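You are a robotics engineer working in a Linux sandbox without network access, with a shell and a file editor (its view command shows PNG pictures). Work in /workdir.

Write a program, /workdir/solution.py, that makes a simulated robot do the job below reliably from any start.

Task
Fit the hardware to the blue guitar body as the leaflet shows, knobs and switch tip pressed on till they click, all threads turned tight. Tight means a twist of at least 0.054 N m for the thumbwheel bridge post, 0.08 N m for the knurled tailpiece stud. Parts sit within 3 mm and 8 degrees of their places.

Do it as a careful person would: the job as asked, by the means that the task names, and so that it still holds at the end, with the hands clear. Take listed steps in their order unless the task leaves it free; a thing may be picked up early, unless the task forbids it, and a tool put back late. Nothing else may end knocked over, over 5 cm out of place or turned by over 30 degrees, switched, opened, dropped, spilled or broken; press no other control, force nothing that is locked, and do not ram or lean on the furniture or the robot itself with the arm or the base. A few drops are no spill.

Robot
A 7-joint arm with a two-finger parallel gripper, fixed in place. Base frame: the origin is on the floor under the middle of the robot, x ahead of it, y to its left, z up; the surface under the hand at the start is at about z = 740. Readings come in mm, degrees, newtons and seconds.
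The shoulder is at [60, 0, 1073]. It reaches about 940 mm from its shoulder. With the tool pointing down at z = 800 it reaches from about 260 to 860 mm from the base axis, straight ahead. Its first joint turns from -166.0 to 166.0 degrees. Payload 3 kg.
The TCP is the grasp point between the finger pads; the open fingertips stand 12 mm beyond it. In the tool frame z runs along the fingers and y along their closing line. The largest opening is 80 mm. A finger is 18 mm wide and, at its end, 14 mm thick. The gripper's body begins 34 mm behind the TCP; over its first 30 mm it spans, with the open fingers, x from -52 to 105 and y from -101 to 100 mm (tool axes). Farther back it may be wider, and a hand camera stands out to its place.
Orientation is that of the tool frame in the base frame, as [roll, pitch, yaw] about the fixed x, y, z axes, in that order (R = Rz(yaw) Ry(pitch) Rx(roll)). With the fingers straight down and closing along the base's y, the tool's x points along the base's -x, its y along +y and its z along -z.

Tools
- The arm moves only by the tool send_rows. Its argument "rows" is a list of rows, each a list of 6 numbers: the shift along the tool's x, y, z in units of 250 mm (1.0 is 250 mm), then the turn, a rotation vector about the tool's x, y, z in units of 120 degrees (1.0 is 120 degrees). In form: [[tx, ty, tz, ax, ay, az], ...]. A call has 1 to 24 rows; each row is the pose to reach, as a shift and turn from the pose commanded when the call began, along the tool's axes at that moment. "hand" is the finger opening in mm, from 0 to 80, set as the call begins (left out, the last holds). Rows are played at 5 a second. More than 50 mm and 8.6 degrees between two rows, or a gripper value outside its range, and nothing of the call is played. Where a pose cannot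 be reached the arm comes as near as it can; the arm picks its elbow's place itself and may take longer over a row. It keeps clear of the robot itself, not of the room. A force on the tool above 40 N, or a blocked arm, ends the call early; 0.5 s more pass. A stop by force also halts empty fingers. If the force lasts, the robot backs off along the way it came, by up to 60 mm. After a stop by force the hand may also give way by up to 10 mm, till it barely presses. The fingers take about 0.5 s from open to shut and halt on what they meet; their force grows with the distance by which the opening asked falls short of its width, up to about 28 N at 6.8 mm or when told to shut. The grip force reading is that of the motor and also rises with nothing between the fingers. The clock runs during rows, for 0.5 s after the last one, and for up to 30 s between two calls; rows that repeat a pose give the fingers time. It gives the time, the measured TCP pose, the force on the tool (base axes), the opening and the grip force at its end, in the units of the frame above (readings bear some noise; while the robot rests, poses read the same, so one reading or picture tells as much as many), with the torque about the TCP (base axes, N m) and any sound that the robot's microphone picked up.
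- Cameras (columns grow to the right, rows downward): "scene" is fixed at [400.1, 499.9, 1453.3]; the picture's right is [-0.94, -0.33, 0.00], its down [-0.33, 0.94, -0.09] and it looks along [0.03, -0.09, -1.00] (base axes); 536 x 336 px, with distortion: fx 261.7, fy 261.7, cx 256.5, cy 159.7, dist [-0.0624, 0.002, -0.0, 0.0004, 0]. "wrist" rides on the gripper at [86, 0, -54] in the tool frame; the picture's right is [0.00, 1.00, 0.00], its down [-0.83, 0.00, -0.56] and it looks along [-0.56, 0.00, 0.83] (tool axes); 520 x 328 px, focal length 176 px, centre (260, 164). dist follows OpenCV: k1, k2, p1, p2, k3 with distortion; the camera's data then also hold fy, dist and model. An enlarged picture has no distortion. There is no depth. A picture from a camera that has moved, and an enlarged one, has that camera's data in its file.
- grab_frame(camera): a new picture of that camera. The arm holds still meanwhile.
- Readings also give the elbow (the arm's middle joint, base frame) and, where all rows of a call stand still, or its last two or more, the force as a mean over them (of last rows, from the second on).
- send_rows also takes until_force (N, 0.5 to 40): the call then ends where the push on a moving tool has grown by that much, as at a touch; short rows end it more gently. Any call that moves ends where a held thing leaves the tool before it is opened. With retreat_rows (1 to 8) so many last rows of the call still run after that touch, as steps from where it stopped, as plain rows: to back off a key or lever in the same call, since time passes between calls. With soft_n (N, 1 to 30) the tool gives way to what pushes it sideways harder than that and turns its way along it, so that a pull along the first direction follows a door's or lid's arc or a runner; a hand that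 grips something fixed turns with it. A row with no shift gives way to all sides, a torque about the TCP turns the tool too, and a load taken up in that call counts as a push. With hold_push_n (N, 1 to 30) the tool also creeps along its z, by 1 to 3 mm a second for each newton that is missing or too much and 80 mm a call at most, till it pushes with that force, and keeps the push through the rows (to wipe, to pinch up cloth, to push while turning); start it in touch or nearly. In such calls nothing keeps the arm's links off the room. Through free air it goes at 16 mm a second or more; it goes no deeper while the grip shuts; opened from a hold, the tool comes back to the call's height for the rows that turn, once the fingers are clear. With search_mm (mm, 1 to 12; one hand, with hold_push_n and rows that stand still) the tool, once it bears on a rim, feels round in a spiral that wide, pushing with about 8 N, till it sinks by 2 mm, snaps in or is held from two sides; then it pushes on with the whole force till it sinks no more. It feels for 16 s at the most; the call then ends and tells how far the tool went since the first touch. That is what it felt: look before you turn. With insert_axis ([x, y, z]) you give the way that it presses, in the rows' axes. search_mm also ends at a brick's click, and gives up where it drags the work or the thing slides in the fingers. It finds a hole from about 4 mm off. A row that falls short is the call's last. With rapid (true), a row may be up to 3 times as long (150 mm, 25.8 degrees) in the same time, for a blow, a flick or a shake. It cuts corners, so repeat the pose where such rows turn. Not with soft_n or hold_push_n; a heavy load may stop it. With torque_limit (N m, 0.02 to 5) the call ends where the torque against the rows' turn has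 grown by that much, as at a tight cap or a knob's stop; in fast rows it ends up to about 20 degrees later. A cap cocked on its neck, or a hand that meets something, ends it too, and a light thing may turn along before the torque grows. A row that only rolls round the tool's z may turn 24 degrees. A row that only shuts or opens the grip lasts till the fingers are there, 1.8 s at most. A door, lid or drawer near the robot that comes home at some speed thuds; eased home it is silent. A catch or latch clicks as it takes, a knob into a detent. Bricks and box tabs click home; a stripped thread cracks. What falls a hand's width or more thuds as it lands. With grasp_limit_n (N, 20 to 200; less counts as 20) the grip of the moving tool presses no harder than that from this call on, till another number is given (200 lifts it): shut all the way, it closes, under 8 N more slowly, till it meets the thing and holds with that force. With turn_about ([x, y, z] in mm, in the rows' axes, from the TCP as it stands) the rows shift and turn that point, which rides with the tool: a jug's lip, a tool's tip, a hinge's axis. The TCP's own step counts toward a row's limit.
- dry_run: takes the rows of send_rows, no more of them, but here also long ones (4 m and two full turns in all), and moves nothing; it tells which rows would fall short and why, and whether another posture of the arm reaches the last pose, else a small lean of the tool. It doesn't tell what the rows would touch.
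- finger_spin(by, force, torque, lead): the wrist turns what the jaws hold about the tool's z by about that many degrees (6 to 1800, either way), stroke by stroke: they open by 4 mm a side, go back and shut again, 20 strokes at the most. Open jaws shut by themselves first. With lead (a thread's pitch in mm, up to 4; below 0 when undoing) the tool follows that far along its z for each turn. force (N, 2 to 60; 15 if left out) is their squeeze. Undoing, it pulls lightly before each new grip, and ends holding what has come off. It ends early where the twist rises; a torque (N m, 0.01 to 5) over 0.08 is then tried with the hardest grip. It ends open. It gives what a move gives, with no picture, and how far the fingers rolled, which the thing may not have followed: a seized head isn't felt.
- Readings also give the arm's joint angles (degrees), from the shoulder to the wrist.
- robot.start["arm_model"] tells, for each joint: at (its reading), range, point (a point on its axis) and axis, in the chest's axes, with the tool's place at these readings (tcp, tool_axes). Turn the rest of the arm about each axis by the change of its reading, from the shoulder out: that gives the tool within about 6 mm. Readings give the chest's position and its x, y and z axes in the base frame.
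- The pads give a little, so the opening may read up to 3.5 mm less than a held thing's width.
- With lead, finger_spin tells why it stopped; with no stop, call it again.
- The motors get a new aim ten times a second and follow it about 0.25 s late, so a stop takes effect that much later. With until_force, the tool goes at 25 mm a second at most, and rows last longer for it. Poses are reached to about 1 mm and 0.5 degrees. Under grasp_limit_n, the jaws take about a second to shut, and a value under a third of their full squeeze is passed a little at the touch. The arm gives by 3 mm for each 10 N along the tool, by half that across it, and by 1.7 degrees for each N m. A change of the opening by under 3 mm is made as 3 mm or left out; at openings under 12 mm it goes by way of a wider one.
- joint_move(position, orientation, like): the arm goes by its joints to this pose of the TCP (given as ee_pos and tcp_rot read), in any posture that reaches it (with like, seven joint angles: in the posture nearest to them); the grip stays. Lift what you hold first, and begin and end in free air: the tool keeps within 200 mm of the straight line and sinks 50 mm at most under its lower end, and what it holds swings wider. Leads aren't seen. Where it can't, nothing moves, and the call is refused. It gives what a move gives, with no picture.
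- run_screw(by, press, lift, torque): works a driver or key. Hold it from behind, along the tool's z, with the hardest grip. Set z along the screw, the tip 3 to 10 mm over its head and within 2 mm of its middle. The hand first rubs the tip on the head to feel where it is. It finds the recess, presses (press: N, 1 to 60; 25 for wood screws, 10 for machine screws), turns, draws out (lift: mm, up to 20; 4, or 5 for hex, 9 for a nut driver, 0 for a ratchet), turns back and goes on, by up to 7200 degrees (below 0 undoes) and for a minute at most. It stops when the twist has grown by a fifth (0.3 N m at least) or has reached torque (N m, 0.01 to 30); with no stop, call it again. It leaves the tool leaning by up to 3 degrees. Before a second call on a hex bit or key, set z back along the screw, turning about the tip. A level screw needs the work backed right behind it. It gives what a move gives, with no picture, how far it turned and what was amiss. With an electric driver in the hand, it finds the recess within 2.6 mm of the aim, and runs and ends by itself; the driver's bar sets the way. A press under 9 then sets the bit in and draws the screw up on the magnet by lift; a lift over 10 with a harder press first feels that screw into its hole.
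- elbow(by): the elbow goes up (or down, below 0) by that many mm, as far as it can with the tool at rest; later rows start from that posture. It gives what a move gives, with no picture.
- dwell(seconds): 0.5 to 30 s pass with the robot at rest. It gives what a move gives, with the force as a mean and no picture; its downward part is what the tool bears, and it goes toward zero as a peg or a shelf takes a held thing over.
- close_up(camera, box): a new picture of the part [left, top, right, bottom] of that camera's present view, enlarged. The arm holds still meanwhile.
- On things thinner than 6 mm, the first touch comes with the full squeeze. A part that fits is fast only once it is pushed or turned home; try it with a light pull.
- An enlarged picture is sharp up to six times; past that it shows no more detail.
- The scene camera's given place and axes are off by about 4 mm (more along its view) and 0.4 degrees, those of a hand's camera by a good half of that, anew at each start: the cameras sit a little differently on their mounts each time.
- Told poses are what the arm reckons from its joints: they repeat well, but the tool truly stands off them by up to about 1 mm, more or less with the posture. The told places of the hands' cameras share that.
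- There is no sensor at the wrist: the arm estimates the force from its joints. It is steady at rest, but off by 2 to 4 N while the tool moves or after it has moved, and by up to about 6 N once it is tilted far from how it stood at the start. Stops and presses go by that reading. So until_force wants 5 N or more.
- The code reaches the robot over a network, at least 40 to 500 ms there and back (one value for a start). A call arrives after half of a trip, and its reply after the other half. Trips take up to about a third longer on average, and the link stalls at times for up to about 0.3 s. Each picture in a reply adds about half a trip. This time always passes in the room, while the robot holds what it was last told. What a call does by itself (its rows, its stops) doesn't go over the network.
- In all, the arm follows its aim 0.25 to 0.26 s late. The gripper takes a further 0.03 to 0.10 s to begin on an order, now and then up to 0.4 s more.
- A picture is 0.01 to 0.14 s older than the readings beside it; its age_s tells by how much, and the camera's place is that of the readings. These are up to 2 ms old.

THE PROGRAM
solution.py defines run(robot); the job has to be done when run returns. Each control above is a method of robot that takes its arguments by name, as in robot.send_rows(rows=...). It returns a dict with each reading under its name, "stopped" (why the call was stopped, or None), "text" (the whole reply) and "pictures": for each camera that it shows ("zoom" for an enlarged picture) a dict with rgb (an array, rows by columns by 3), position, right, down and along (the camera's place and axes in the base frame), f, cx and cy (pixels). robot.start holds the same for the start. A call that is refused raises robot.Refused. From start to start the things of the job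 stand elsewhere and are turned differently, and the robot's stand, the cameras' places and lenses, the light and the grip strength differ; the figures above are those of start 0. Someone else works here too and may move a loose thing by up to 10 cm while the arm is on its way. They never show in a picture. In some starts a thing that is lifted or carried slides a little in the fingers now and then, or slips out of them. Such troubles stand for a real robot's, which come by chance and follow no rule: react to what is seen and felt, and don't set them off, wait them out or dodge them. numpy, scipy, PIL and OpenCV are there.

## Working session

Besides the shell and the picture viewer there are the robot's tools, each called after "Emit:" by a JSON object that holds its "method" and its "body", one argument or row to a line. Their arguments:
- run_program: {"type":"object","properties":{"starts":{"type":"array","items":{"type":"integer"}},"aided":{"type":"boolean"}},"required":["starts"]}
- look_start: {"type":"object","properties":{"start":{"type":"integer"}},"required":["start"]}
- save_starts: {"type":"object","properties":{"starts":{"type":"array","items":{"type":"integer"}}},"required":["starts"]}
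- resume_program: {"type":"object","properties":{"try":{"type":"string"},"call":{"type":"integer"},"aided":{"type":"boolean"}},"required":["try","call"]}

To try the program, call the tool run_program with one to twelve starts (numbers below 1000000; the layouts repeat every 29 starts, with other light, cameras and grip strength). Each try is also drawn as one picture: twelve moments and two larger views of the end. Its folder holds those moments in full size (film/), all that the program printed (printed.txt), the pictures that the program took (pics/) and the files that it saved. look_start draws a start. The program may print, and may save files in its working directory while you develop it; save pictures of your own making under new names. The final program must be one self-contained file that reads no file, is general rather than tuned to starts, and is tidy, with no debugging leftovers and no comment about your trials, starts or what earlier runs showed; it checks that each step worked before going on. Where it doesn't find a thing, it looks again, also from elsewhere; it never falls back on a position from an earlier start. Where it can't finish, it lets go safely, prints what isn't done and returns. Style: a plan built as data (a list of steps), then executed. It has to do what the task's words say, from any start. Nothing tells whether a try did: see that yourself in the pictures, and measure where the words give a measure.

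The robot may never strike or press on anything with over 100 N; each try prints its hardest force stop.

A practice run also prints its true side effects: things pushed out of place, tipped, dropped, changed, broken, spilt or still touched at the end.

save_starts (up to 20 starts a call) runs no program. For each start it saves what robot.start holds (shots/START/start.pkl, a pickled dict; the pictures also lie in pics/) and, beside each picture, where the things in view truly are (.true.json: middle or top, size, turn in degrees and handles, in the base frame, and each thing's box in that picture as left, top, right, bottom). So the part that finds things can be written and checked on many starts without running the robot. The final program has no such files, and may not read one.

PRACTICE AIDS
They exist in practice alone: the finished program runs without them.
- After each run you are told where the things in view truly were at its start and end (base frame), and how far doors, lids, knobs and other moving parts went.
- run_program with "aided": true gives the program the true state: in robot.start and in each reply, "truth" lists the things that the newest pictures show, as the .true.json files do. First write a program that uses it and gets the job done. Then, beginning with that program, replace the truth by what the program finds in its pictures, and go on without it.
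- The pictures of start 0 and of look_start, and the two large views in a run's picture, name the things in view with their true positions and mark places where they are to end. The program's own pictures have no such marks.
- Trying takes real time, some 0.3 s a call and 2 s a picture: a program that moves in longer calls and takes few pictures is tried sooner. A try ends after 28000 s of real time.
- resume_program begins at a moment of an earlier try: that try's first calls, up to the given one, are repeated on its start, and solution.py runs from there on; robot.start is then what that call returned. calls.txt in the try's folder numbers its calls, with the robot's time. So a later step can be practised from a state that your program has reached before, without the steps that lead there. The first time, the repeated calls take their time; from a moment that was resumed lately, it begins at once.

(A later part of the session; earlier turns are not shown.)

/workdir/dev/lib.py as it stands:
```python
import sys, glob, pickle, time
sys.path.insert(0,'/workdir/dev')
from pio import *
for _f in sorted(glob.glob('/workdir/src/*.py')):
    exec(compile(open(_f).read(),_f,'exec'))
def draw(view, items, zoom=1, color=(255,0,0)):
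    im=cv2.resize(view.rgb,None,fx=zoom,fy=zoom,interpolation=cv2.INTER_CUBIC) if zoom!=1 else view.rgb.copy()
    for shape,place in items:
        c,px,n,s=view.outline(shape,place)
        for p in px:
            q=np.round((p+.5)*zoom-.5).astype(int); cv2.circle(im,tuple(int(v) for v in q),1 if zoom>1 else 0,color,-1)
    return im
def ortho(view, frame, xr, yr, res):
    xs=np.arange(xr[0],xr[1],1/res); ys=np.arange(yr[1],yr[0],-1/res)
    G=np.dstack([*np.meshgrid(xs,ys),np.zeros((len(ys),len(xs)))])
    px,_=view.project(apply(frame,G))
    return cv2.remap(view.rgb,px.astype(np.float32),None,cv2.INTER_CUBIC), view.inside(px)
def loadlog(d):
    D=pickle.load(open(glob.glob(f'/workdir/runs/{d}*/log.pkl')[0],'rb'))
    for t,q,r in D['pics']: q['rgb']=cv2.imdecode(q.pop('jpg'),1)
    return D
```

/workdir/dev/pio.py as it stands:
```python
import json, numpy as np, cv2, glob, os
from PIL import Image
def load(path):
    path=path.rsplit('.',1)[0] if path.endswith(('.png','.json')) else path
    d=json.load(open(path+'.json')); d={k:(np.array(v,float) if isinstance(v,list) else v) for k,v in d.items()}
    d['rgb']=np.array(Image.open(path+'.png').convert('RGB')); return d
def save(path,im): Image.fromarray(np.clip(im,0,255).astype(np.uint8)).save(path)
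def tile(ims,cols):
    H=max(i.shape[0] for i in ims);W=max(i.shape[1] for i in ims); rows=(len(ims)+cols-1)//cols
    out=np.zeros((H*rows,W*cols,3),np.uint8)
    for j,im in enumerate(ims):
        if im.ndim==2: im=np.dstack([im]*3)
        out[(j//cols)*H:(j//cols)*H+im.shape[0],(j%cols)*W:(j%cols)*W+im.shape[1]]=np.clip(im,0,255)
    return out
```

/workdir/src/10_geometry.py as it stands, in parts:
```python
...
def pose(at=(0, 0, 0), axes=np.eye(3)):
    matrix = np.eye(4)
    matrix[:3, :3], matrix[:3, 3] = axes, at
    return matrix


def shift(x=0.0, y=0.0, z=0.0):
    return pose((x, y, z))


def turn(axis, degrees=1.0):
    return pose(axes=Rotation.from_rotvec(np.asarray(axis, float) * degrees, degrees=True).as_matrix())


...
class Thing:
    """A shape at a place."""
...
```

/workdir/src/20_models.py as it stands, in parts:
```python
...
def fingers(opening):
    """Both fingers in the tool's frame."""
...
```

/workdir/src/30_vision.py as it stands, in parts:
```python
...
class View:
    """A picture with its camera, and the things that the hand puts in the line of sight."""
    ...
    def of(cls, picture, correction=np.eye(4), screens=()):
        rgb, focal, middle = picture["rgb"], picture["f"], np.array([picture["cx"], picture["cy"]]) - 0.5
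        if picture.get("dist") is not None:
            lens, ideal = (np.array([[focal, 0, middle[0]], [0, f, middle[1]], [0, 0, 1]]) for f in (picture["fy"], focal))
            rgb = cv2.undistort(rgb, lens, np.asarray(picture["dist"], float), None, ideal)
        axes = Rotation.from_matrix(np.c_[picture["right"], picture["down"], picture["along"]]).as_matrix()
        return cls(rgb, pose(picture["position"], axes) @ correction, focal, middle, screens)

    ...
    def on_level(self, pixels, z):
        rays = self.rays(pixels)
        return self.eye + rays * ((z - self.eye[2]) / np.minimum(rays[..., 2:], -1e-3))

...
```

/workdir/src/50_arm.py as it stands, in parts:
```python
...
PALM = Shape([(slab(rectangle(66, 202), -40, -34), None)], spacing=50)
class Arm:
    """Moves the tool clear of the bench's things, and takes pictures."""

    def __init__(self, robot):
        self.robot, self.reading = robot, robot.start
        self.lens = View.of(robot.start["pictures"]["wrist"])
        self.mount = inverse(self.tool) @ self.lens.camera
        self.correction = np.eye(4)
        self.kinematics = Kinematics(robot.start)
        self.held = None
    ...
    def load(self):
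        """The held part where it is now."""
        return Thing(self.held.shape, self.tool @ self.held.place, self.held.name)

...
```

View /tmp/o.png

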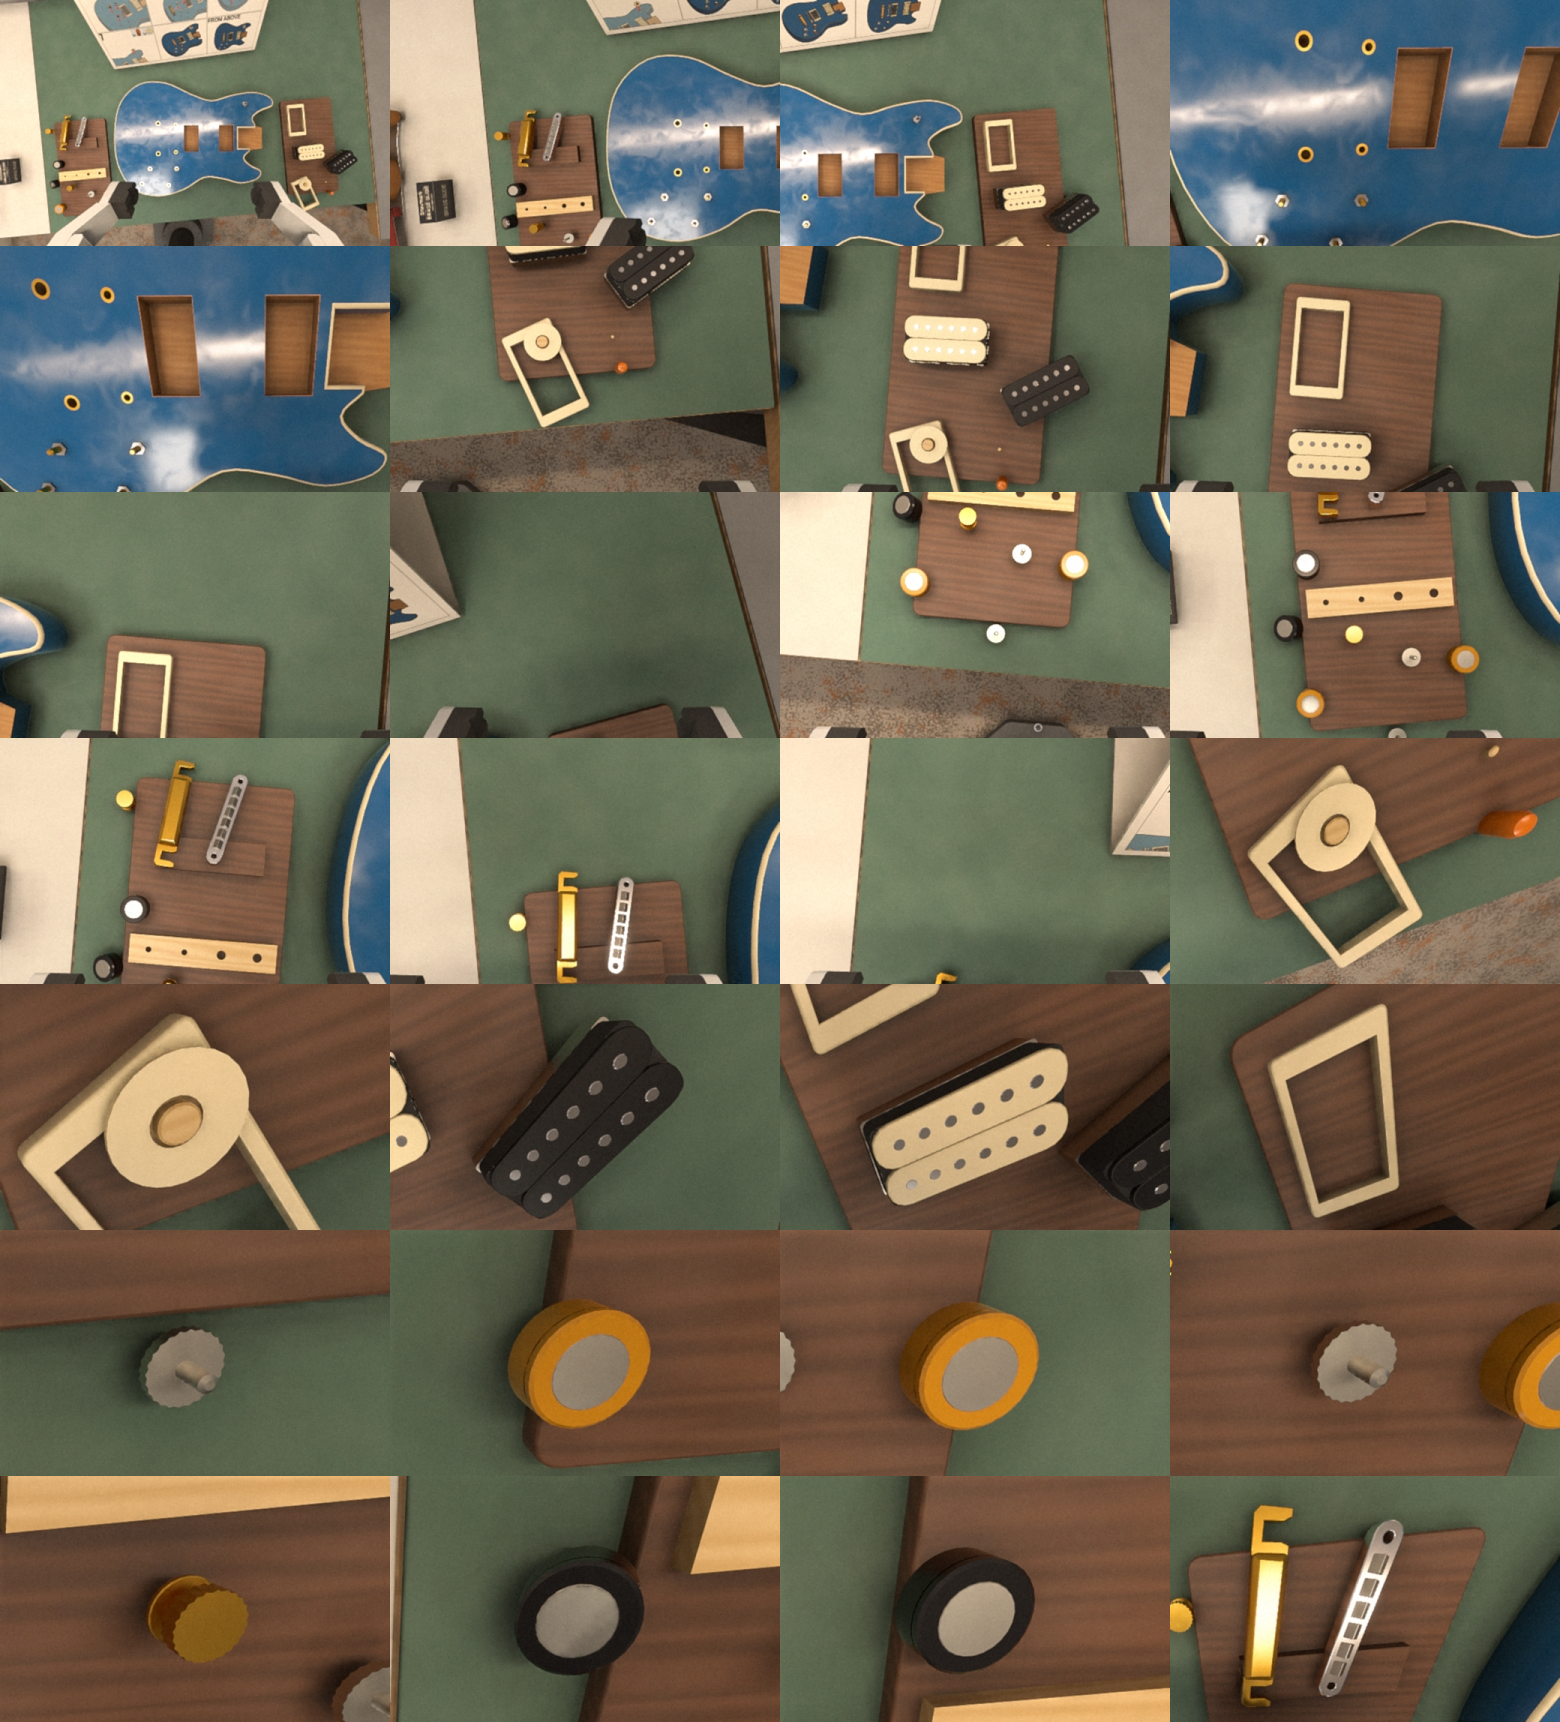

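Emit:
{"method": "run_program", "body": {
  "starts": [1,2,3,5,8,9,10,13,15,16,18,19],
  "aided": true
}}

```text
start 1: the program ran to its end; ended at 196 s after 161 calls; force stops 0; side effects: none; picture: runs/014_start1/film.png
truly, at the start (base frame, mm): blue guitar body middle [385.0, 444.0, 771.0], turned -45.0 degrees; cream humbucker middle [567.0, 215.0, 763.0], turned -45.0 degrees; pickup ring middle [648.0, 317.0, 752.0], turned -54.0 degrees; black humbucker middle [730.0, 205.0, 760.0], turned 155.0 degrees; pickup ring middle [571.0, 75.0, 749.0], turned 83.0 degrees; guitar bridge middle [170.0, 622.0, 755.0], turned 42.0 degrees; gold tailpiece middle [233.0, 713.0, 763.0], turned 32.0 degrees; switch washer middle [520.0, 159.0, 758.0], turned -45.0 degrees; thumbwheel bridge post middle [151.0, 596.0, 761.0], turned -124.0 degrees; knurled tailpiece stud middle [121.0, 747.0, 761.0], turned 18.0 degrees; thumbwheel bridge post middle [131.0, 797.0, 747.0], turned -104.0 degrees; knurled tailpiece stud middle [184.0, 800.0, 761.0], turned 68.0 degrees; gold volume knob middle [32.0, 655.0, 756.0], turned -58.0 degrees; black tone knob middle [71.0, 620.0, 756.0], turned -60.0 degrees; gold volume knob middle [94.0, 675.0, 756.0], turned -48.0 degrees; black tone knob middle [119.0, 541.0, 747.0], turned -47.0 degrees
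truly, at the end (base frame, mm): blue guitar body middle [385.0, 444.0, 771.0], turned -45.0 degrees; cream humbucker middle [567.0, 215.0, 763.0], turned -45.0 degrees; pickup ring middle [648.0, 317.0, 752.0], turned -54.0 degrees; black humbucker middle [730.0, 205.0, 760.0], turned 155.0 degrees; pickup ring middle [571.0, 75.0, 749.0], turned 83.0 degrees; guitar bridge middle [170.0, 622.0, 755.0], turned 42.0 degrees; gold tailpiece middle [233.0, 713.0, 763.0], turned 32.0 degrees; switch washer middle [520.0, 159.0, 758.0], turned -45.0 degrees; thumbwheel bridge post middle [151.0, 596.0, 761.0], turned -124.0 degrees; knurled tailpiece stud middle [121.0, 747.0, 761.0], turned 18.0 degrees; thumbwheel bridge post middle [131.0, 797.0, 747.0], turned -104.0 degrees; knurled tailpiece stud middle [184.0, 800.0, 761.0], turned 68.0 degrees; black tone knob middle [71.0, 620.0, 756.0], turned -60.0 degrees; gold volume knob middle [94.0, 675.0, 756.0], turned -48.0 degrees; black tone knob middle [119.0, 541.0, 747.0], turned -47.0 degrees; switch tip middle [651.0, 129.0, 748.0], turned -23.0 degrees
fingers [ 1.22 -0.19 -1.02] [ 1.2  -0.2  -0.95]
16 things 195.3

start 2: the program ran to its end; ended at 214 s after 164 calls; force stops 0; side effects: none; picture: runs/014_start2/film.png
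truly, at the start (base frame, mm): blue guitar body middle [424.0, 406.0, 771.0], turned -42.0 degrees; cream humbucker middle [558.0, 137.0, 763.0], turned -44.0 degrees; pickup ring middle [638.0, 220.0, 752.0], turned -44.0 degrees; black humbucker middle [661.0, 75.0, 762.0], turned -55.0 degrees; pickup ring middle [757.0, 184.0, 750.0], turned -140.0 degrees; guitar bridge middle [169.0, 642.0, 760.0], turned 84.0 degrees; gold tailpiece middle [213.0, 758.0, 754.0], turned -31.0 degrees; switch washer middle [512.0, 80.0, 758.0], turned -44.0 degrees; thumbwheel bridge post middle [21.0, 593.0, 761.0], turned -1.0 degrees; knurled tailpiece stud middle [201.0, 523.0, 752.0], turned -34.0 degrees; thumbwheel bridge post middle [265.0, 640.0, 761.0], turned -106.0 degrees; knurled tailpiece stud middle [-6.0, 563.0, 752.0], turned 41.0 degrees; gold volume knob middle [41.0, 557.0, 756.0], turned -45.0 degrees; black tone knob middle [113.0, 460.0, 752.0], turned 51.0 degrees; gold volume knob middle [74.0, 590.0, 756.0], turned -45.0 degrees; black tone knob middle [114.0, 707.0, 752.0], turned 100.0 degrees
truly, at the end (base frame, mm): blue guitar body middle [424.0, 406.0, 771.0], turned -42.0 degrees; cream humbucker middle [558.0, 137.0, 763.0], turned -44.0 degrees; pickup ring middle [638.0, 220.0, 752.0], turned -44.0 degrees; black humbucker middle [661.0, 75.0, 762.0], turned -55.0 degrees; pickup ring middle [757.0, 184.0, 750.0], turned -140.0 degrees; guitar bridge middle [169.0, 642.0, 760.0], turned 84.0 degrees; gold tailpiece middle [213.0, 758.0, 754.0], turned -31.0 degrees; switch washer middle [512.0, 80.0, 758.0], turned -44.0 degrees; thumbwheel bridge post middle [21.0, 593.0, 761.0], turned -1.0 degrees; thumbwheel bridge post middle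 [265.0, 640.0, 761.0], turned -106.0 degrees; knurled tailpiece stud middle [-6.0, 563.0, 752.0], turned 41.0 degrees; gold volume knob middle [41.0, 557.0, 756.0], turned -45.0 degrees; black tone knob middle [113.0, 460.0, 752.0], turned 51.0 degrees; gold volume knob middle [74.0, 590.0, 756.0], turned -45.0 degrees; black tone knob middle [114.0, 707.0, 752.0], turned 100.0 degrees; bridge parts board middle [144.0, 617.0, 748.0], turned -45.0 degrees
fingers [-2.58  1.26  5.29] [-2.48  1.34  5.23]
16 things 213.4

start 3: the program ran to its end; ended at 189 s after 157 calls; force stops 0; side effects: none; picture: runs/014_start3/film.png
truly, at the start (base frame, mm): blue guitar body middle [377.0, 359.0, 771.0], turned 133.0 degrees; cream humbucker middle [532.0, 109.0, 763.0], turned -45.0 degrees; pickup ring middle [613.0, 190.0, 752.0], turned -45.0 degrees; black humbucker middle [583.0, 58.0, 763.0], turned -45.0 degrees; pickup ring middle [700.0, 154.0, 752.0], turned 42.0 degrees; guitar bridge middle [226.0, 614.0, 759.0], turned 111.0 degrees; gold tailpiece middle [106.0, 697.0, 756.0], turned 62.0 degrees; switch washer middle [484.0, 53.0, 758.0], turned -45.0 degrees; thumbwheel bridge post middle [86.0, 606.0, 761.0], turned 38.0 degrees; knurled tailpiece stud middle [75.0, 558.0, 761.0], turned -172.0 degrees; thumbwheel bridge post middle [140.0, 610.0, 761.0], turned 164.0 degrees; knurled tailpiece stud middle [-27.0, 522.0, 761.0], turned 113.0 degrees; gold volume knob middle [24.0, 487.0, 756.0], turned 76.0 degrees; black tone knob middle [174.0, 697.0, 756.0], turned -68.0 degrees; gold volume knob middle [85.0, 512.0, 756.0], turned 134.0 degrees; black tone knob middle [28.0, 586.0, 756.0], turned 177.0 degrees
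truly, at the end (base frame, mm): blue guitar body middle [377.0, 359.0, 771.0], turned 133.0 degrees; cream humbucker middle [532.0, 109.0, 763.0], turned -45.0 degrees; pickup ring middle [613.0, 190.0, 752.0], turned -45.0 degrees; black humbucker middle [583.0, 58.0, 763.0], turned -45.0 degrees; pickup ring middle [700.0, 154.0, 752.0], turned 42.0 degrees; guitar bridge middle [226.0, 614.0, 759.0], turned 111.0 degrees; gold tailpiece middle [106.0, 697.0, 756.0], turned 62.0 degrees; switch washer middle [484.0, 53.0, 758.0], turned -45.0 degrees; thumbwheel bridge post middle [86.0, 606.0, 761.0], turned 38.0 degrees; knurled tailpiece stud middle [75.0, 558.0, 761.0], turned -172.0 degrees; thumbwheel bridge post middle [140.0, 610.0, 761.0], turned 164.0 degrees; knurled tailpiece stud middle [11.0, 519.0, 757.0], turned 86.0 degrees; gold volume knob middle [24.0, 487.0, 756.0], turned 76.0 degrees; black tone knob middle [174.0, 697.0, 756.0], turned -68.0 degrees; gold volume knob middle [85.0, 512.0, 756.0], turned 134.0 degrees; black tone knob middle [28.0, 586.0, 756.0], turned 177.0 degrees
fingers [-1.23 -0.46  3.03] [-1.33 -0.49  3.11]
17 things 188.6

start 5: the program ran to its end; ended at 209 s after 161 calls; force stops 0; side effects: none; picture: runs/014_start5/film.png
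truly, at the start (base frame, mm): blue guitar body middle [448.0, 365.0, 771.0], turned 143.0 degrees; cream humbucker middle [638.0, 144.0, 763.0], turned -45.0 degrees; pickup ring middle [719.0, 226.0, 752.0], turned -45.0 degrees; black humbucker middle [720.0, 75.0, 763.0], turned -64.0 degrees; pickup ring middle [804.0, 170.0, 752.0], turned -87.0 degrees; guitar bridge middle [295.0, 639.0, 763.0], turned -57.0 degrees; gold tailpiece middle [248.0, 756.0, 755.0], turned -67.0 degrees; switch washer middle [591.0, 88.0, 758.0], turned -45.0 degrees; knurled tailpiece stud middle [186.0, 694.0, 761.0], turned -124.0 degrees; thumbwheel bridge post middle [58.0, 584.0, 752.0], turned 50.0 degrees; knurled tailpiece stud middle [206.0, 670.0, 761.0], turned 24.0 degrees; gold volume knob middle [118.0, 609.0, 756.0], turned 102.0 degrees; black tone knob middle [115.0, 504.0, 752.0], turned 132.0 degrees; gold volume knob middle [188.0, 465.0, 752.0], turned 40.0 degrees; black tone knob middle [187.0, 548.0, 756.0], turned -45.0 degrees; bridge parts board middle [214.0, 617.0, 748.0], turned -45.0 degrees
truly, at the end (base frame, mm): blue guitar body middle [448.0, 365.0, 771.0], turned 143.0 degrees; cream humbucker middle [638.0, 144.0, 763.0], turned -45.0 degrees; pickup ring middle [719.0, 226.0, 752.0], turned -45.0 degrees; black humbucker middle [720.0, 75.0, 763.0], turned -64.0 degrees; pickup ring middle [804.0, 170.0, 752.0], turned -87.0 degrees; guitar bridge middle [295.0, 639.0, 763.0], turned -57.0 degrees; gold tailpiece middle [248.0, 756.0, 755.0], turned -67.0 degrees; switch washer middle [591.0, 88.0, 758.0], turned -45.0 degrees; thumbwheel bridge post middle [272.0, 537.0, 747.0], turned -142.0 degrees; knurled tailpiece stud middle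 [186.0, 694.0, 761.0], turned -124.0 degrees; thumbwheel bridge post middle [58.0, 584.0, 752.0], turned 50.0 degrees; knurled tailpiece stud middle [206.0, 670.0, 761.0], turned 24.0 degrees; gold volume knob middle [118.0, 609.0, 756.0], turned 102.0 degrees; black tone knob middle [115.0, 504.0, 752.0], turned 132.0 degrees; gold volume knob middle [188.0, 465.0, 752.0], turned 40.0 degrees; black tone knob middle [187.0, 548.0, 756.0], turned -45.0 degrees
fingers [-2.96  0.37 -1.54] [-3.28  0.41 -1.31]
21 things 208.2

start 8: the program ran to its end; ended at 171 s after 163 calls; force stops 0; side effects: none; picture: runs/014_start8/film.png
truly, at the start (base frame, mm): blue guitar body middle [494.0, 426.0, 771.0], turned -47.0 degrees; cream humbucker middle [660.0, 213.0, 763.0], turned -68.0 degrees; pickup ring middle [754.0, 261.0, 752.0], turned -45.0 degrees; black humbucker middle [761.0, 147.0, 763.0], turned 63.0 degrees; pickup ring middle [871.0, 205.0, 751.0], turned 66.0 degrees; guitar bridge middle [213.0, 731.0, 754.0], turned 29.0 degrees; gold tailpiece middle [316.0, 752.0, 758.0], turned -16.0 degrees; switch washer middle [626.0, 124.0, 758.0], turned -45.0 degrees; thumbwheel bridge post middle [206.0, 624.0, 761.0], turned -55.0 degrees; knurled tailpiece stud middle [253.0, 535.0, 752.0], turned 76.0 degrees; thumbwheel bridge post middle [358.0, 704.0, 761.0], turned 175.0 degrees; knurled tailpiece stud middle [269.0, 670.0, 761.0], turned 137.0 degrees; gold volume knob middle [157.0, 686.0, 752.0], turned -126.0 degrees; black tone knob middle [125.0, 565.0, 752.0], turned 3.0 degrees; gold volume knob middle [94.0, 621.0, 751.0], turned 54.0 degrees; black tone knob middle [239.0, 585.0, 756.0], turned 36.0 degrees
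truly, at the end (base frame, mm): blue guitar body middle [494.0, 426.0, 771.0], turned -47.0 degrees; cream humbucker middle [660.0, 213.0, 763.0], turned -68.0 degrees; pickup ring middle [754.0, 261.0, 752.0], turned -45.0 degrees; black humbucker middle [761.0, 147.0, 763.0], turned 63.0 degrees; pickup ring middle [871.0, 205.0, 751.0], turned 66.0 degrees; guitar bridge middle [213.0, 731.0, 754.0], turned 29.0 degrees; gold tailpiece middle [316.0, 752.0, 758.0], turned -16.0 degrees; switch washer middle [626.0, 124.0, 758.0], turned -45.0 degrees; knurled tailpiece stud middle [253.0, 535.0, 752.0], turned 76.0 degrees; thumbwheel bridge post middle [358.0, 704.0, 761.0], turned 175.0 degrees; knurled tailpiece stud middle [269.0, 670.0, 761.0], turned 137.0 degrees; gold volume knob middle [157.0, 686.0, 752.0], turned -126.0 degrees; black tone knob middle [125.0, 565.0, 752.0], turned 3.0 degrees; gold volume knob middle [94.0, 621.0, 751.0], turned 54.0 degrees; black tone knob middle [239.0, 585.0, 756.0], turned 36.0 degrees; switch tip middle [749.0, 322.0, 748.0], turned -108.0 degrees
fingers [-0.96  0.79  0.96] [-0.58  0.82  0.75]
16 things 170.7

start 9: the program ran to its end; ended at 220 s after 163 calls; force stops 0; side effects: none; picture: runs/014_start9/film.png
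truly, at the start (base frame, mm): blue guitar body middle [500.0, 288.0, 771.0], turned -45.0 degrees; cream humbucker middle [622.0, 53.0, 759.0], turned 132.0 degrees; pickup ring middle [761.0, 107.0, 752.0], turned -48.0 degrees; black humbucker middle [709.0, -55.0, 763.0], turned 2.0 degrees; pickup ring middle [826.0, 33.0, 752.0], turned -49.0 degrees; guitar bridge middle [251.0, 500.0, 763.0], turned 123.0 degrees; gold tailpiece middle [258.0, 580.0, 763.0], turned -56.0 degrees; switch washer middle [624.0, -22.0, 758.0], turned -48.0 degrees; thumbwheel bridge post middle [237.0, 612.0, 761.0], turned 99.0 degrees; knurled tailpiece stud middle [176.0, 465.0, 761.0], turned -145.0 degrees; thumbwheel bridge post middle [303.0, 564.0, 761.0], turned -117.0 degrees; knurled tailpiece stud middle [443.0, 574.0, 752.0], turned 178.0 degrees; gold volume knob middle [105.0, 476.0, 756.0], turned -56.0 degrees; black tone knob middle [182.0, 386.0, 752.0], turned -124.0 degrees; gold volume knob middle [221.0, 414.0, 751.0], turned -93.0 degrees; black tone knob middle [134.0, 511.0, 756.0], turned 0.0 degrees
truly, at the end (base frame, mm): blue guitar body middle [500.0, 288.0, 771.0], turned -45.0 degrees; cream humbucker middle [622.0, 53.0, 759.0], turned 132.0 degrees; pickup ring middle [761.0, 107.0, 752.0], turned -48.0 degrees; black humbucker middle [709.0, -55.0, 763.0], turned 2.0 degrees; pickup ring middle [826.0, 33.0, 752.0], turned -49.0 degrees; guitar bridge middle [251.0, 500.0, 763.0], turned 123.0 degrees; gold tailpiece middle [258.0, 580.0, 763.0], turned -56.0 degrees; switch washer middle [624.0, -22.0, 758.0], turned -48.0 degrees; thumbwheel bridge post middle [237.0, 612.0, 761.0], turned 99.0 degrees; knurled tailpiece stud middle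 [176.0, 465.0, 761.0], turned -145.0 degrees; thumbwheel bridge post middle [303.0, 564.0, 761.0], turned -117.0 degrees; knurled tailpiece stud middle [443.0, 574.0, 752.0], turned 178.0 degrees; gold volume knob middle [105.0, 476.0, 756.0], turned -56.0 degrees; black tone knob middle [182.0, 386.0, 752.0], turned -124.0 degrees; gold volume knob middle [221.0, 414.0, 751.0], turned -93.0 degrees; black tone knob middle [134.0, 511.0, 756.0], turned 0.0 degrees
fingers [-0.46 -0.3  -2.98] [-0.29 -0.32 -3.05]
16 things 219.1

start 10: the program ran to its end; ended at 164 s after 158 calls; force stops 0; side effects: none; picture: runs/014_start10/film.png
truly, at the start (base frame, mm): blue guitar body middle [359.0, -359.0, 771.0], turned -135.0 degrees; cream humbucker middle [-56.0, -535.0, 760.0], turned 138.0 degrees; pickup ring middle [199.0, -596.0, 752.0], turned 3.0 degrees; black humbucker middle [115.0, -642.0, 763.0], turned -141.0 degrees; pickup ring middle [144.0, -729.0, 750.0], turned -35.0 degrees; guitar bridge middle [610.0, -22.0, 753.0], turned 59.0 degrees; gold tailpiece middle [693.0, -111.0, 757.0], turned -49.0 degrees; switch washer middle [53.0, -484.0, 758.0], turned -135.0 degrees; thumbwheel bridge post middle [624.0, -253.0, 761.0], turned 98.0 degrees; knurled tailpiece stud middle [700.0, -202.0, 752.0], turned 161.0 degrees; thumbwheel bridge post middle [573.0, -143.0, 761.0], turned 117.0 degrees; knurled tailpiece stud middle [610.0, -217.0, 761.0], turned -42.0 degrees; gold volume knob middle [550.0, 28.0, 756.0], turned 46.0 degrees; black tone knob middle [528.0, -19.0, 756.0], turned 121.0 degrees; gold volume knob middle [481.0, -105.0, 756.0], turned -102.0 degrees; black tone knob middle [661.0, -97.0, 756.0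], turned -164.0 degrees
truly, at the end (base frame, mm): blue guitar body middle [359.0, -359.0, 771.0], turned -135.0 degrees; cream humbucker middle [-56.0, -535.0, 760.0], turned 138.0 degrees; pickup ring middle [199.0, -596.0, 752.0], turned 3.0 degrees; black humbucker middle [115.0, -642.0, 763.0], turned -141.0 degrees; pickup ring middle [144.0, -729.0, 750.0], turned -35.0 degrees; guitar bridge middle [610.0, -22.0, 753.0], turned 59.0 degrees; gold tailpiece middle [693.0, -111.0, 757.0], turned -49.0 degrees; switch washer middle [53.0, -484.0, 758.0], turned -135.0 degrees; thumbwheel bridge post middle [624.0, -253.0, 761.0], turned 98.0 degrees; knurled tailpiece stud middle [700.0, -202.0, 752.0], turned 161.0 degrees; thumbwheel bridge post middle [573.0, -143.0, 761.0], turned 117.0 degrees; knurled tailpiece stud middle [610.0, -217.0, 761.0], turned -42.0 degrees; gold volume knob middle [550.0, 28.0, 756.0], turned 46.0 degrees; black tone knob middle [528.0, -19.0, 756.0], turned 121.0 degrees; gold volume knob middle [481.0, -105.0, 756.0], turned -102.0 degrees; black tone knob middle [661.0, -97.0, 756.0], turned -164.0 degrees
fingers [-1.13  0.49  3.95] [-0.92  0.44  3.86]
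16 things 163.9

start 13: the program ran to its end; ended at 183 s after 168 calls; force stops 0; side effects: none; picture: runs/014_start13/film.png
truly, at the start (base frame, mm): blue guitar body middle [337.0, 354.0, 771.0], turned -43.0 degrees; cream humbucker middle [549.0, -52.0, 760.0], turned 136.0 degrees; pickup ring middle [532.0, 153.0, 752.0], turned 125.0 degrees; black humbucker middle [606.0, 23.0, 763.0], turned 21.0 degrees; pickup ring middle [653.0, 195.0, 752.0], turned -65.0 degrees; guitar bridge middle [148.0, 568.0, 755.0], turned -142.0 degrees; gold tailpiece middle [144.0, 709.0, 755.0], turned -45.0 degrees; switch washer middle [479.0, 43.0, 758.0], turned -46.0 degrees; thumbwheel bridge post middle [200.0, 664.0, 761.0], turned -118.0 degrees; knurled tailpiece stud middle [64.0, 503.0, 761.0], turned -1.0 degrees; thumbwheel bridge post middle [203.0, 715.0, 747.0], turned 22.0 degrees; knurled tailpiece stud middle [116.0, 438.0, 752.0], turned 169.0 degrees; gold volume knob middle [-9.0, 535.0, 756.0], turned 0.0 degrees; black tone knob middle [68.0, 658.0, 753.0], turned 63.0 degrees; gold volume knob middle [239.0, 626.0, 756.0], turned 138.0 degrees; black tone knob middle [111.0, 496.0, 756.0], turned -140.0 degrees
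truly, at the end (base frame, mm): blue guitar body middle [337.0, 354.0, 771.0], turned -43.0 degrees; cream humbucker middle [549.0, -52.0, 760.0], turned 136.0 degrees; pickup ring middle [532.0, 153.0, 752.0], turned 125.0 degrees; black humbucker middle [606.0, 23.0, 763.0], turned 21.0 degrees; pickup ring middle [653.0, 195.0, 752.0], turned -65.0 degrees; guitar bridge middle [148.0, 568.0, 755.0], turned -142.0 degrees; gold tailpiece middle [144.0, 709.0, 755.0], turned -45.0 degrees; switch washer middle [479.0, 43.0, 758.0], turned -46.0 degrees; thumbwheel bridge post middle [200.0, 664.0, 761.0], turned -118.0 degrees; knurled tailpiece stud middle [64.0, 503.0, 761.0], turned -1.0 degrees; thumbwheel bridge post middle [203.0, 715.0, 747.0], turned 22.0 degrees; knurled tailpiece stud middle [116.0, 438.0, 752.0], turned 169.0 degrees; gold volume knob middle [-9.0, 535.0, 756.0], turned 0.0 degrees; black tone knob middle [68.0, 658.0, 753.0], turned 63.0 degrees; gold volume knob middle [239.0, 626.0, 756.0], turned 138.0 degrees; black tone knob middle [111.0, 496.0, 756.0], turned -140.0 degrees
fingers [-1.35  0.47  1.63] [-1.22  0.53  1.62]
16 things 182.8

start 15: the program ran to its end; ended at 199 s after 170 calls; force stops 0; side effects: none; picture: runs/014_start15/film.png
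truly, at the start (base frame, mm): blue guitar body middle [326.0, 359.0, 771.0], turned 136.0 degrees; cream humbucker middle [511.0, 141.0, 761.0], turned 30.0 degrees; pickup ring middle [630.0, 209.0, 752.0], turned 140.0 degrees; black humbucker middle [515.0, -29.0, 763.0], turned 42.0 degrees; pickup ring middle [672.0, 121.0, 753.0], turned -49.0 degrees; guitar bridge middle [159.0, 598.0, 762.0], turned -65.0 degrees; gold tailpiece middle [69.0, 634.0, 755.0], turned -119.0 degrees; switch washer middle [487.0, 48.0, 758.0], turned -49.0 degrees; gold volume knob middle [6.0, 522.0, 756.0], turned -45.0 degrees; black tone knob middle [-37.0, 540.0, 756.0], turned 179.0 degrees; gold volume knob middle [302.0, 734.0, 747.0], turned 17.0 degrees; black tone knob middle [97.0, 490.0, 756.0], turned -25.0 degrees; switch tip middle [632.0, 21.0, 745.0], turned 40.0 degrees; pickup parts board middle [588.0, 96.0, 750.0], turned -49.0 degrees
truly, at the end (base frame, mm): blue guitar body middle [326.0, 359.0, 771.0], turned 136.0 degrees; cream humbucker middle [511.0, 141.0, 761.0], turned 30.0 degrees; pickup ring middle [630.0, 209.0, 752.0], turned 140.0 degrees; black humbucker middle [515.0, -29.0, 763.0], turned 42.0 degrees; pickup ring middle [672.0, 121.0, 753.0], turned -49.0 degrees; guitar bridge middle [159.0, 598.0, 762.0], turned -65.0 degrees; gold tailpiece middle [69.0, 634.0, 755.0], turned -119.0 degrees; switch washer middle [487.0, 48.0, 758.0], turned -49.0 degrees; thumbwheel bridge post middle [-5.0, 573.0, 761.0], turned -50.0 degrees; knurled tailpiece stud middle [106.0, 556.0, 761.0], turned -45.0 degrees; thumbwheel bridge post middle [241.0, 646.0, 761.0], turned 64.0 degrees; knurled tailpiece stud middle [6.0, 441.0, 752.0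], turned 148.0 degrees; gold volume knob middle [6.0, 522.0, 756.0], turned -45.0 degrees; black tone knob middle [-37.0, 540.0, 756.0], turned 179.0 degrees; gold volume knob middle [302.0, 734.0, 747.0], turned 17.0 degrees; black tone knob middle [97.0, 490.0, 756.0], turned -25.0 degrees
fingers [ 0.54 -0.18 -3.51] [ 0.3  -0.21 -3.29]
25 things 199.0

start 16: the program ran to its end; ended at 199 s after 165 calls; force stops 0; side effects: none; picture: runs/014_start16/film.png
truly, at the start (base frame, mm): blue guitar body middle [324.0, -324.0, 771.0], turned -135.0 degrees; cream humbucker middle [104.0, -491.0, 763.0], turned 90.0 degrees; pickup ring middle [166.0, -610.0, 752.0], turned 50.0 degrees; black humbucker middle [14.0, -609.0, 761.0], turned 94.0 degrees; pickup ring middle [117.0, -678.0, 751.0], turned -117.0 degrees; guitar bridge middle [535.0, -124.0, 763.0], turned 23.0 degrees; gold tailpiece middle [630.0, -64.0, 759.0], turned 158.0 degrees; switch washer middle [18.0, -449.0, 758.0], turned -135.0 degrees; thumbwheel bridge post middle [448.0, 1.0, 761.0], turned 55.0 degrees; knurled tailpiece stud middle [623.0, -220.0, 747.0], turned -130.0 degrees; knurled tailpiece stud middle [658.0, -172.0, 752.0], turned 44.0 degrees; gold volume knob middle [486.0, 30.0, 756.0], turned -135.0 degrees; black tone knob middle [416.0, -47.0, 756.0], turned -60.0 degrees; gold volume knob middle [554.0, 25.0, 756.0], turned -13.0 degrees; black tone knob middle [470.0, -77.0, 756.0], turned -73.0 degrees; bridge parts board middle [547.0, -73.0, 748.0], turned -135.0 degrees
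truly, at the end (base frame, mm): blue guitar body middle [324.0, -324.0, 771.0], turned -135.0 degrees; cream humbucker middle [104.0, -491.0, 763.0], turned 90.0 degrees; pickup ring middle [166.0, -610.0, 752.0], turned 50.0 degrees; black humbucker middle [14.0, -609.0, 761.0], turned 94.0 degrees; pickup ring middle [117.0, -678.0, 751.0], turned -117.0 degrees; guitar bridge middle [535.0, -124.0, 763.0], turned 23.0 degrees; gold tailpiece middle [630.0, -64.0, 759.0], turned 158.0 degrees; switch washer middle [18.0, -449.0, 758.0], turned -135.0 degrees; thumbwheel bridge post middle [448.0, 1.0, 761.0], turned 55.0 degrees; knurled tailpiece stud middle [623.0, -220.0, 747.0], turned -130.0 degrees; thumbwheel bridge post middle [697.0, -98.0, 749.0], turned 139.0 degrees; knurled tailpiece stud middle [658.0, -172.0, 752.0], turned 44.0 degrees; gold volume knob middle [486.0, 30.0, 756.0], turned -135.0 degrees; black tone knob middle [416.0, -47.0, 756.0], turned -60.0 degrees; gold volume knob middle [554.0, 25.0, 756.0], turned -13.0 degrees; black tone knob middle [470.0, -77.0, 756.0], turned -73.0 degrees
fingers [-4.09  1.75  4.17] [-4.32  1.72  4.35]
21 things 199.1

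start 18: the program ran to its end; ended at 216 s after 161 calls; force stops 0; side effects: none; picture: runs/014_start18/film.png
truly, at the start (base frame, mm): blue guitar body middle [499.0, 473.0, 771.0], turned -45.0 degrees; cream humbucker middle [638.0, 215.0, 763.0], turned -45.0 degrees; pickup ring middle [719.0, 296.0, 752.0], turned -45.0 degrees; black humbucker middle [738.0, 151.0, 762.0], turned -148.0 degrees; pickup ring middle [835.0, 264.0, 750.0], turned 151.0 degrees; guitar bridge middle [346.0, 736.0, 755.0], turned 63.0 degrees; gold tailpiece middle [273.0, 787.0, 759.0], turned 145.0 degrees; switch washer middle [591.0, 159.0, 758.0], turned -45.0 degrees; thumbwheel bridge post middle [136.0, 730.0, 752.0], turned 67.0 degrees; knurled tailpiece stud middle [207.0, 691.0, 761.0], turned -15.0 degrees; thumbwheel bridge post middle [80.0, 683.0, 748.0], turned 47.0 degrees; knurled tailpiece stud middle [235.0, 639.0, 761.0], turned -45.0 degrees; gold volume knob middle [211.0, 597.0, 756.0], turned 178.0 degrees; black tone knob middle [156.0, 665.0, 756.0], turned -2.0 degrees; gold volume knob middle [262.0, 668.0, 756.0], turned -116.0 degrees; black tone knob middle [58.0, 638.0, 752.0], turned 105.0 degrees
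truly, at the end (base frame, mm): blue guitar body middle [499.0, 473.0, 771.0], turned -45.0 degrees; cream humbucker middle [638.0, 215.0, 763.0], turned -45.0 degrees; pickup ring middle [719.0, 296.0, 752.0], turned -45.0 degrees; black humbucker middle [738.0, 151.0, 762.0], turned -148.0 degrees; pickup ring middle [835.0, 264.0, 750.0], turned 151.0 degrees; guitar bridge middle [346.0, 736.0, 755.0], turned 63.0 degrees; gold tailpiece middle [273.0, 787.0, 759.0], turned 145.0 degrees; switch washer middle [591.0, 159.0, 758.0], turned -45.0 degrees; thumbwheel bridge post middle [136.0, 730.0, 752.0], turned 67.0 degrees; knurled tailpiece stud middle [207.0, 691.0, 761.0], turned -15.0 degrees; thumbwheel bridge post middle [80.0, 683.0, 748.0], turned 47.0 degrees; black tone knob middle [156.0, 665.0, 756.0], turned -2.0 degrees; gold volume knob middle [262.0, 668.0, 756.0], turned -116.0 degrees; black tone knob middle [58.0, 638.0, 752.0], turned 105.0 degrees; switch tip middle [606.0, 112.0, 757.0], turned 43.0 degrees; bridge parts board middle [214.0, 688.0, 748.0], turned -45.0 degrees
fingers [ 2.52 -0.09 -2.41] [ 2.69 -0.06 -2.51]
16 things 215.1

start 19: the program ran to its end; ended at 216 s after 159 calls; force stops 0; side effects: none; picture: runs/014_start19/film.png
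truly, at the start (base frame, mm): blue guitar body middle [391.0, 396.0, 771.0], turned -43.0 degrees; cream humbucker middle [567.0, 144.0, 763.0], turned -45.0 degrees; pickup ring middle [664.0, 248.0, 752.0], turned 125.0 degrees; black humbucker middle [633.0, 73.0, 763.0], turned -133.0 degrees; pickup ring middle [742.0, 182.0, 752.0], turned 166.0 degrees; guitar bridge middle [258.0, 676.0, 758.0], turned 100.0 degrees; gold tailpiece middle [103.0, 474.0, 755.0], turned -46.0 degrees; switch washer middle [520.0, 88.0, 758.0], turned -45.0 degrees; thumbwheel bridge post middle [94.0, 694.0, 749.0], turned 148.0 degrees; knurled tailpiece stud middle [221.0, 614.0, 761.0], turned 110.0 degrees; thumbwheel bridge post middle [196.0, 529.0, 747.0], turned 26.0 degrees; knurled tailpiece stud middle [154.0, 725.0, 761.0], turned -57.0 degrees; gold volume knob middle [6.0, 580.0, 756.0], turned -114.0 degrees; black tone knob middle [148.0, 653.0, 756.0], turned -74.0 degrees; gold volume knob middle [61.0, 624.0, 756.0], turned -78.0 degrees; black tone knob middle [74.0, 524.0, 756.0], turned -54.0 degrees
truly, at the end (base frame, mm): blue guitar body middle [391.0, 396.0, 771.0], turned -43.0 degrees; cream humbucker middle [567.0, 144.0, 763.0], turned -45.0 degrees; pickup ring middle [664.0, 248.0, 752.0], turned 125.0 degrees; black humbucker middle [633.0, 73.0, 763.0], turned -133.0 degrees; pickup ring middle [742.0, 182.0, 752.0], turned 166.0 degrees; guitar bridge middle [258.0, 676.0, 758.0], turned 100.0 degrees; gold tailpiece middle [103.0, 474.0, 755.0], turned -46.0 degrees; switch washer middle [520.0, 88.0, 758.0], turned -45.0 degrees; thumbwheel bridge post middle [94.0, 694.0, 749.0], turned 148.0 degrees; knurled tailpiece stud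 middle [221.0, 614.0, 761.0], turned 110.0 degrees; knurled tailpiece stud middle [154.0, 725.0, 761.0], turned -57.0 degrees; gold volume knob middle [6.0, 580.0, 756.0], turned -114.0 degrees; black tone knob middle [148.0, 653.0, 756.0], turned -74.0 degrees; gold volume knob middle [61.0, 624.0, 756.0], turned -78.0 degrees; black tone knob middle [74.0, 524.0, 756.0], turned -54.0 degrees; switch tip middle [669.0, 141.0, 757.0], turned 31.0 degrees
fingers [ 3.46  0.11 -0.88] [ 3.46  0.09 -0.85]
16 things 215.4
```

```bash
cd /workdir
cat >> dev/lib.py <<'E'
RUN={s:('013' if s in(0,6) else '014')+'_start%d/'%s for s in (0,1,2,3,5,6,8,9,10,13,15,16,18,19)}
def loadrun(s):
    D=pickle.load(open(f'/workdir/runs/{RUN[s]}log.pkl','rb')); D['views']=[]
    for t,q,r in D['pics']:
        q['rgb']=cv2.imdecode(q.pop('jpg'),1); T=pose(r['ee_pos'],Rotation.from_euler('xyz',r['tcp_rot'],degrees=True).as_matrix())
        D['views'].append((t,View.of(q,D['corr'],[Thing(fingers(round(max(r['width'],0),1)),T),Thing(PALM,T)])))
    b=[t for t in D['things'] if t['name']=='BODY'][0]; D['B']=pose([*b['centre'][:2],784])@turn(Z,b['yaw'])@shift(0,3)
    D['get']=lambda *k:[v for t,v in D['views'] if isinstance(t,str) and t in k]
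    P=[(t[1],v) for t,v in D['views'] if not isinstance(t,str)]; D['parts']=[(P[i][0],[P[i][1],P[i+1][1]]) for i in range(0,len(P),2)]
    return D
E
cat > /tmp/a.py <<'E'
exec(open('/workdir/dev/lib.py').read())
for s in RUN:
    D=loadrun(s); out=[]
    for v in (D['get']('over')[0],View.of(D['start']['pictures']['scene'])):
        c=v.rgb.astype(float); r,g,b=np.moveaxis(c,2,0)
        px=np.moveaxis(np.indices(v.size),0,-1).swapaxes(0,1); near=np.linalg.norm(v.on_level(px,740)[...,:2]-D['B'][:2,3],axis=2)<450
        m=near&(g>1.02*r+2)&(g>1.02*b+2); mat=np.median(c[m],0); blue=np.median(c[near&(b>1.4*r)&(b>1.1*g)],0); wal=np.median(c[near&(r>1.15*g)&(r<170)&(g>b)],0)
        out+=[mat.round(),(blue/mat).round(2),(wal/mat).round(2)]
    print(s,*out[:5],len(D['parts']))
E
python /tmp/a.py
```

```text
0 [ 88. 105.  92.] [0.68 0.97 1.64] [1.3  0.84 0.74] [ 84. 105.  95.] [0.69 0.97 1.62] 15
1 [ 97. 115.  96.] [0.61 0.9  1.52] [1.2  0.76 0.7 ] [80. 94. 79.] [0.57 0.89 1.54] 15
2 [103. 124. 105.] [0.66 0.96 1.6 ] [1.24 0.78 0.7 ] [ 88. 104.  86.] [0.59 0.88 1.52] 15
3 [83. 96. 76.] [0.52 0.82 1.41] [1.22 0.78 0.71] [ 84. 100.  82.] [0.68 0.96 1.56] 15
5 [101. 117.  96.] [0.54 0.84 1.43] [1.2  0.77 0.72] [ 88. 104.  85.] [0.64 0.94 1.58] 16
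6 [106. 118.  92.] [0.62 0.93 1.57] [1.21 0.79 0.73] [ 97. 112.  88.] [0.51 0.83 1.44] 15
8 [82. 95. 78.] [0.68 0.99 1.69] [1.32 0.87 0.82] [ 90. 109.  94.] [0.5  0.83 1.43] 15
9 [ 95. 112.  95.] [0.63 0.94 1.55] [1.22 0.76 0.69] [78. 93. 76.] [0.65 0.92 1.54] 15
10 [ 84. 102.  86.] [0.64 0.95 1.63] [1.25 0.78 0.72] [70. 86. 72.] [0.59 0.9  1.5 ] 15
13 [100. 121. 104.] [0.62 0.89 1.49] [1.23 0.76 0.7 ] [ 98. 120. 105.] [0.55 0.89 1.5 ] 15
15 [110. 128. 107.] [0.5  0.77 1.33] [1.14 0.75 0.71] [104. 121.  92.] [0.66 0.97 1.62] 16
16 [ 88. 105.  89.] [0.6  0.88 1.51] [1.14 0.7  0.64] [76. 89. 74.] [0.64 0.93 1.57] 16
18 [66. 80. 69.] [0.62 0.92 1.59] [1.26 0.79 0.67] [73. 91. 77.] [0.67 0.93 1.49] 15
19 [75. 98. 87.] [0.68 0.95 1.6 ] [1.2  0.73 0.63] [74. 91. 81.] [0.57 0.93 1.6 ] 15
```

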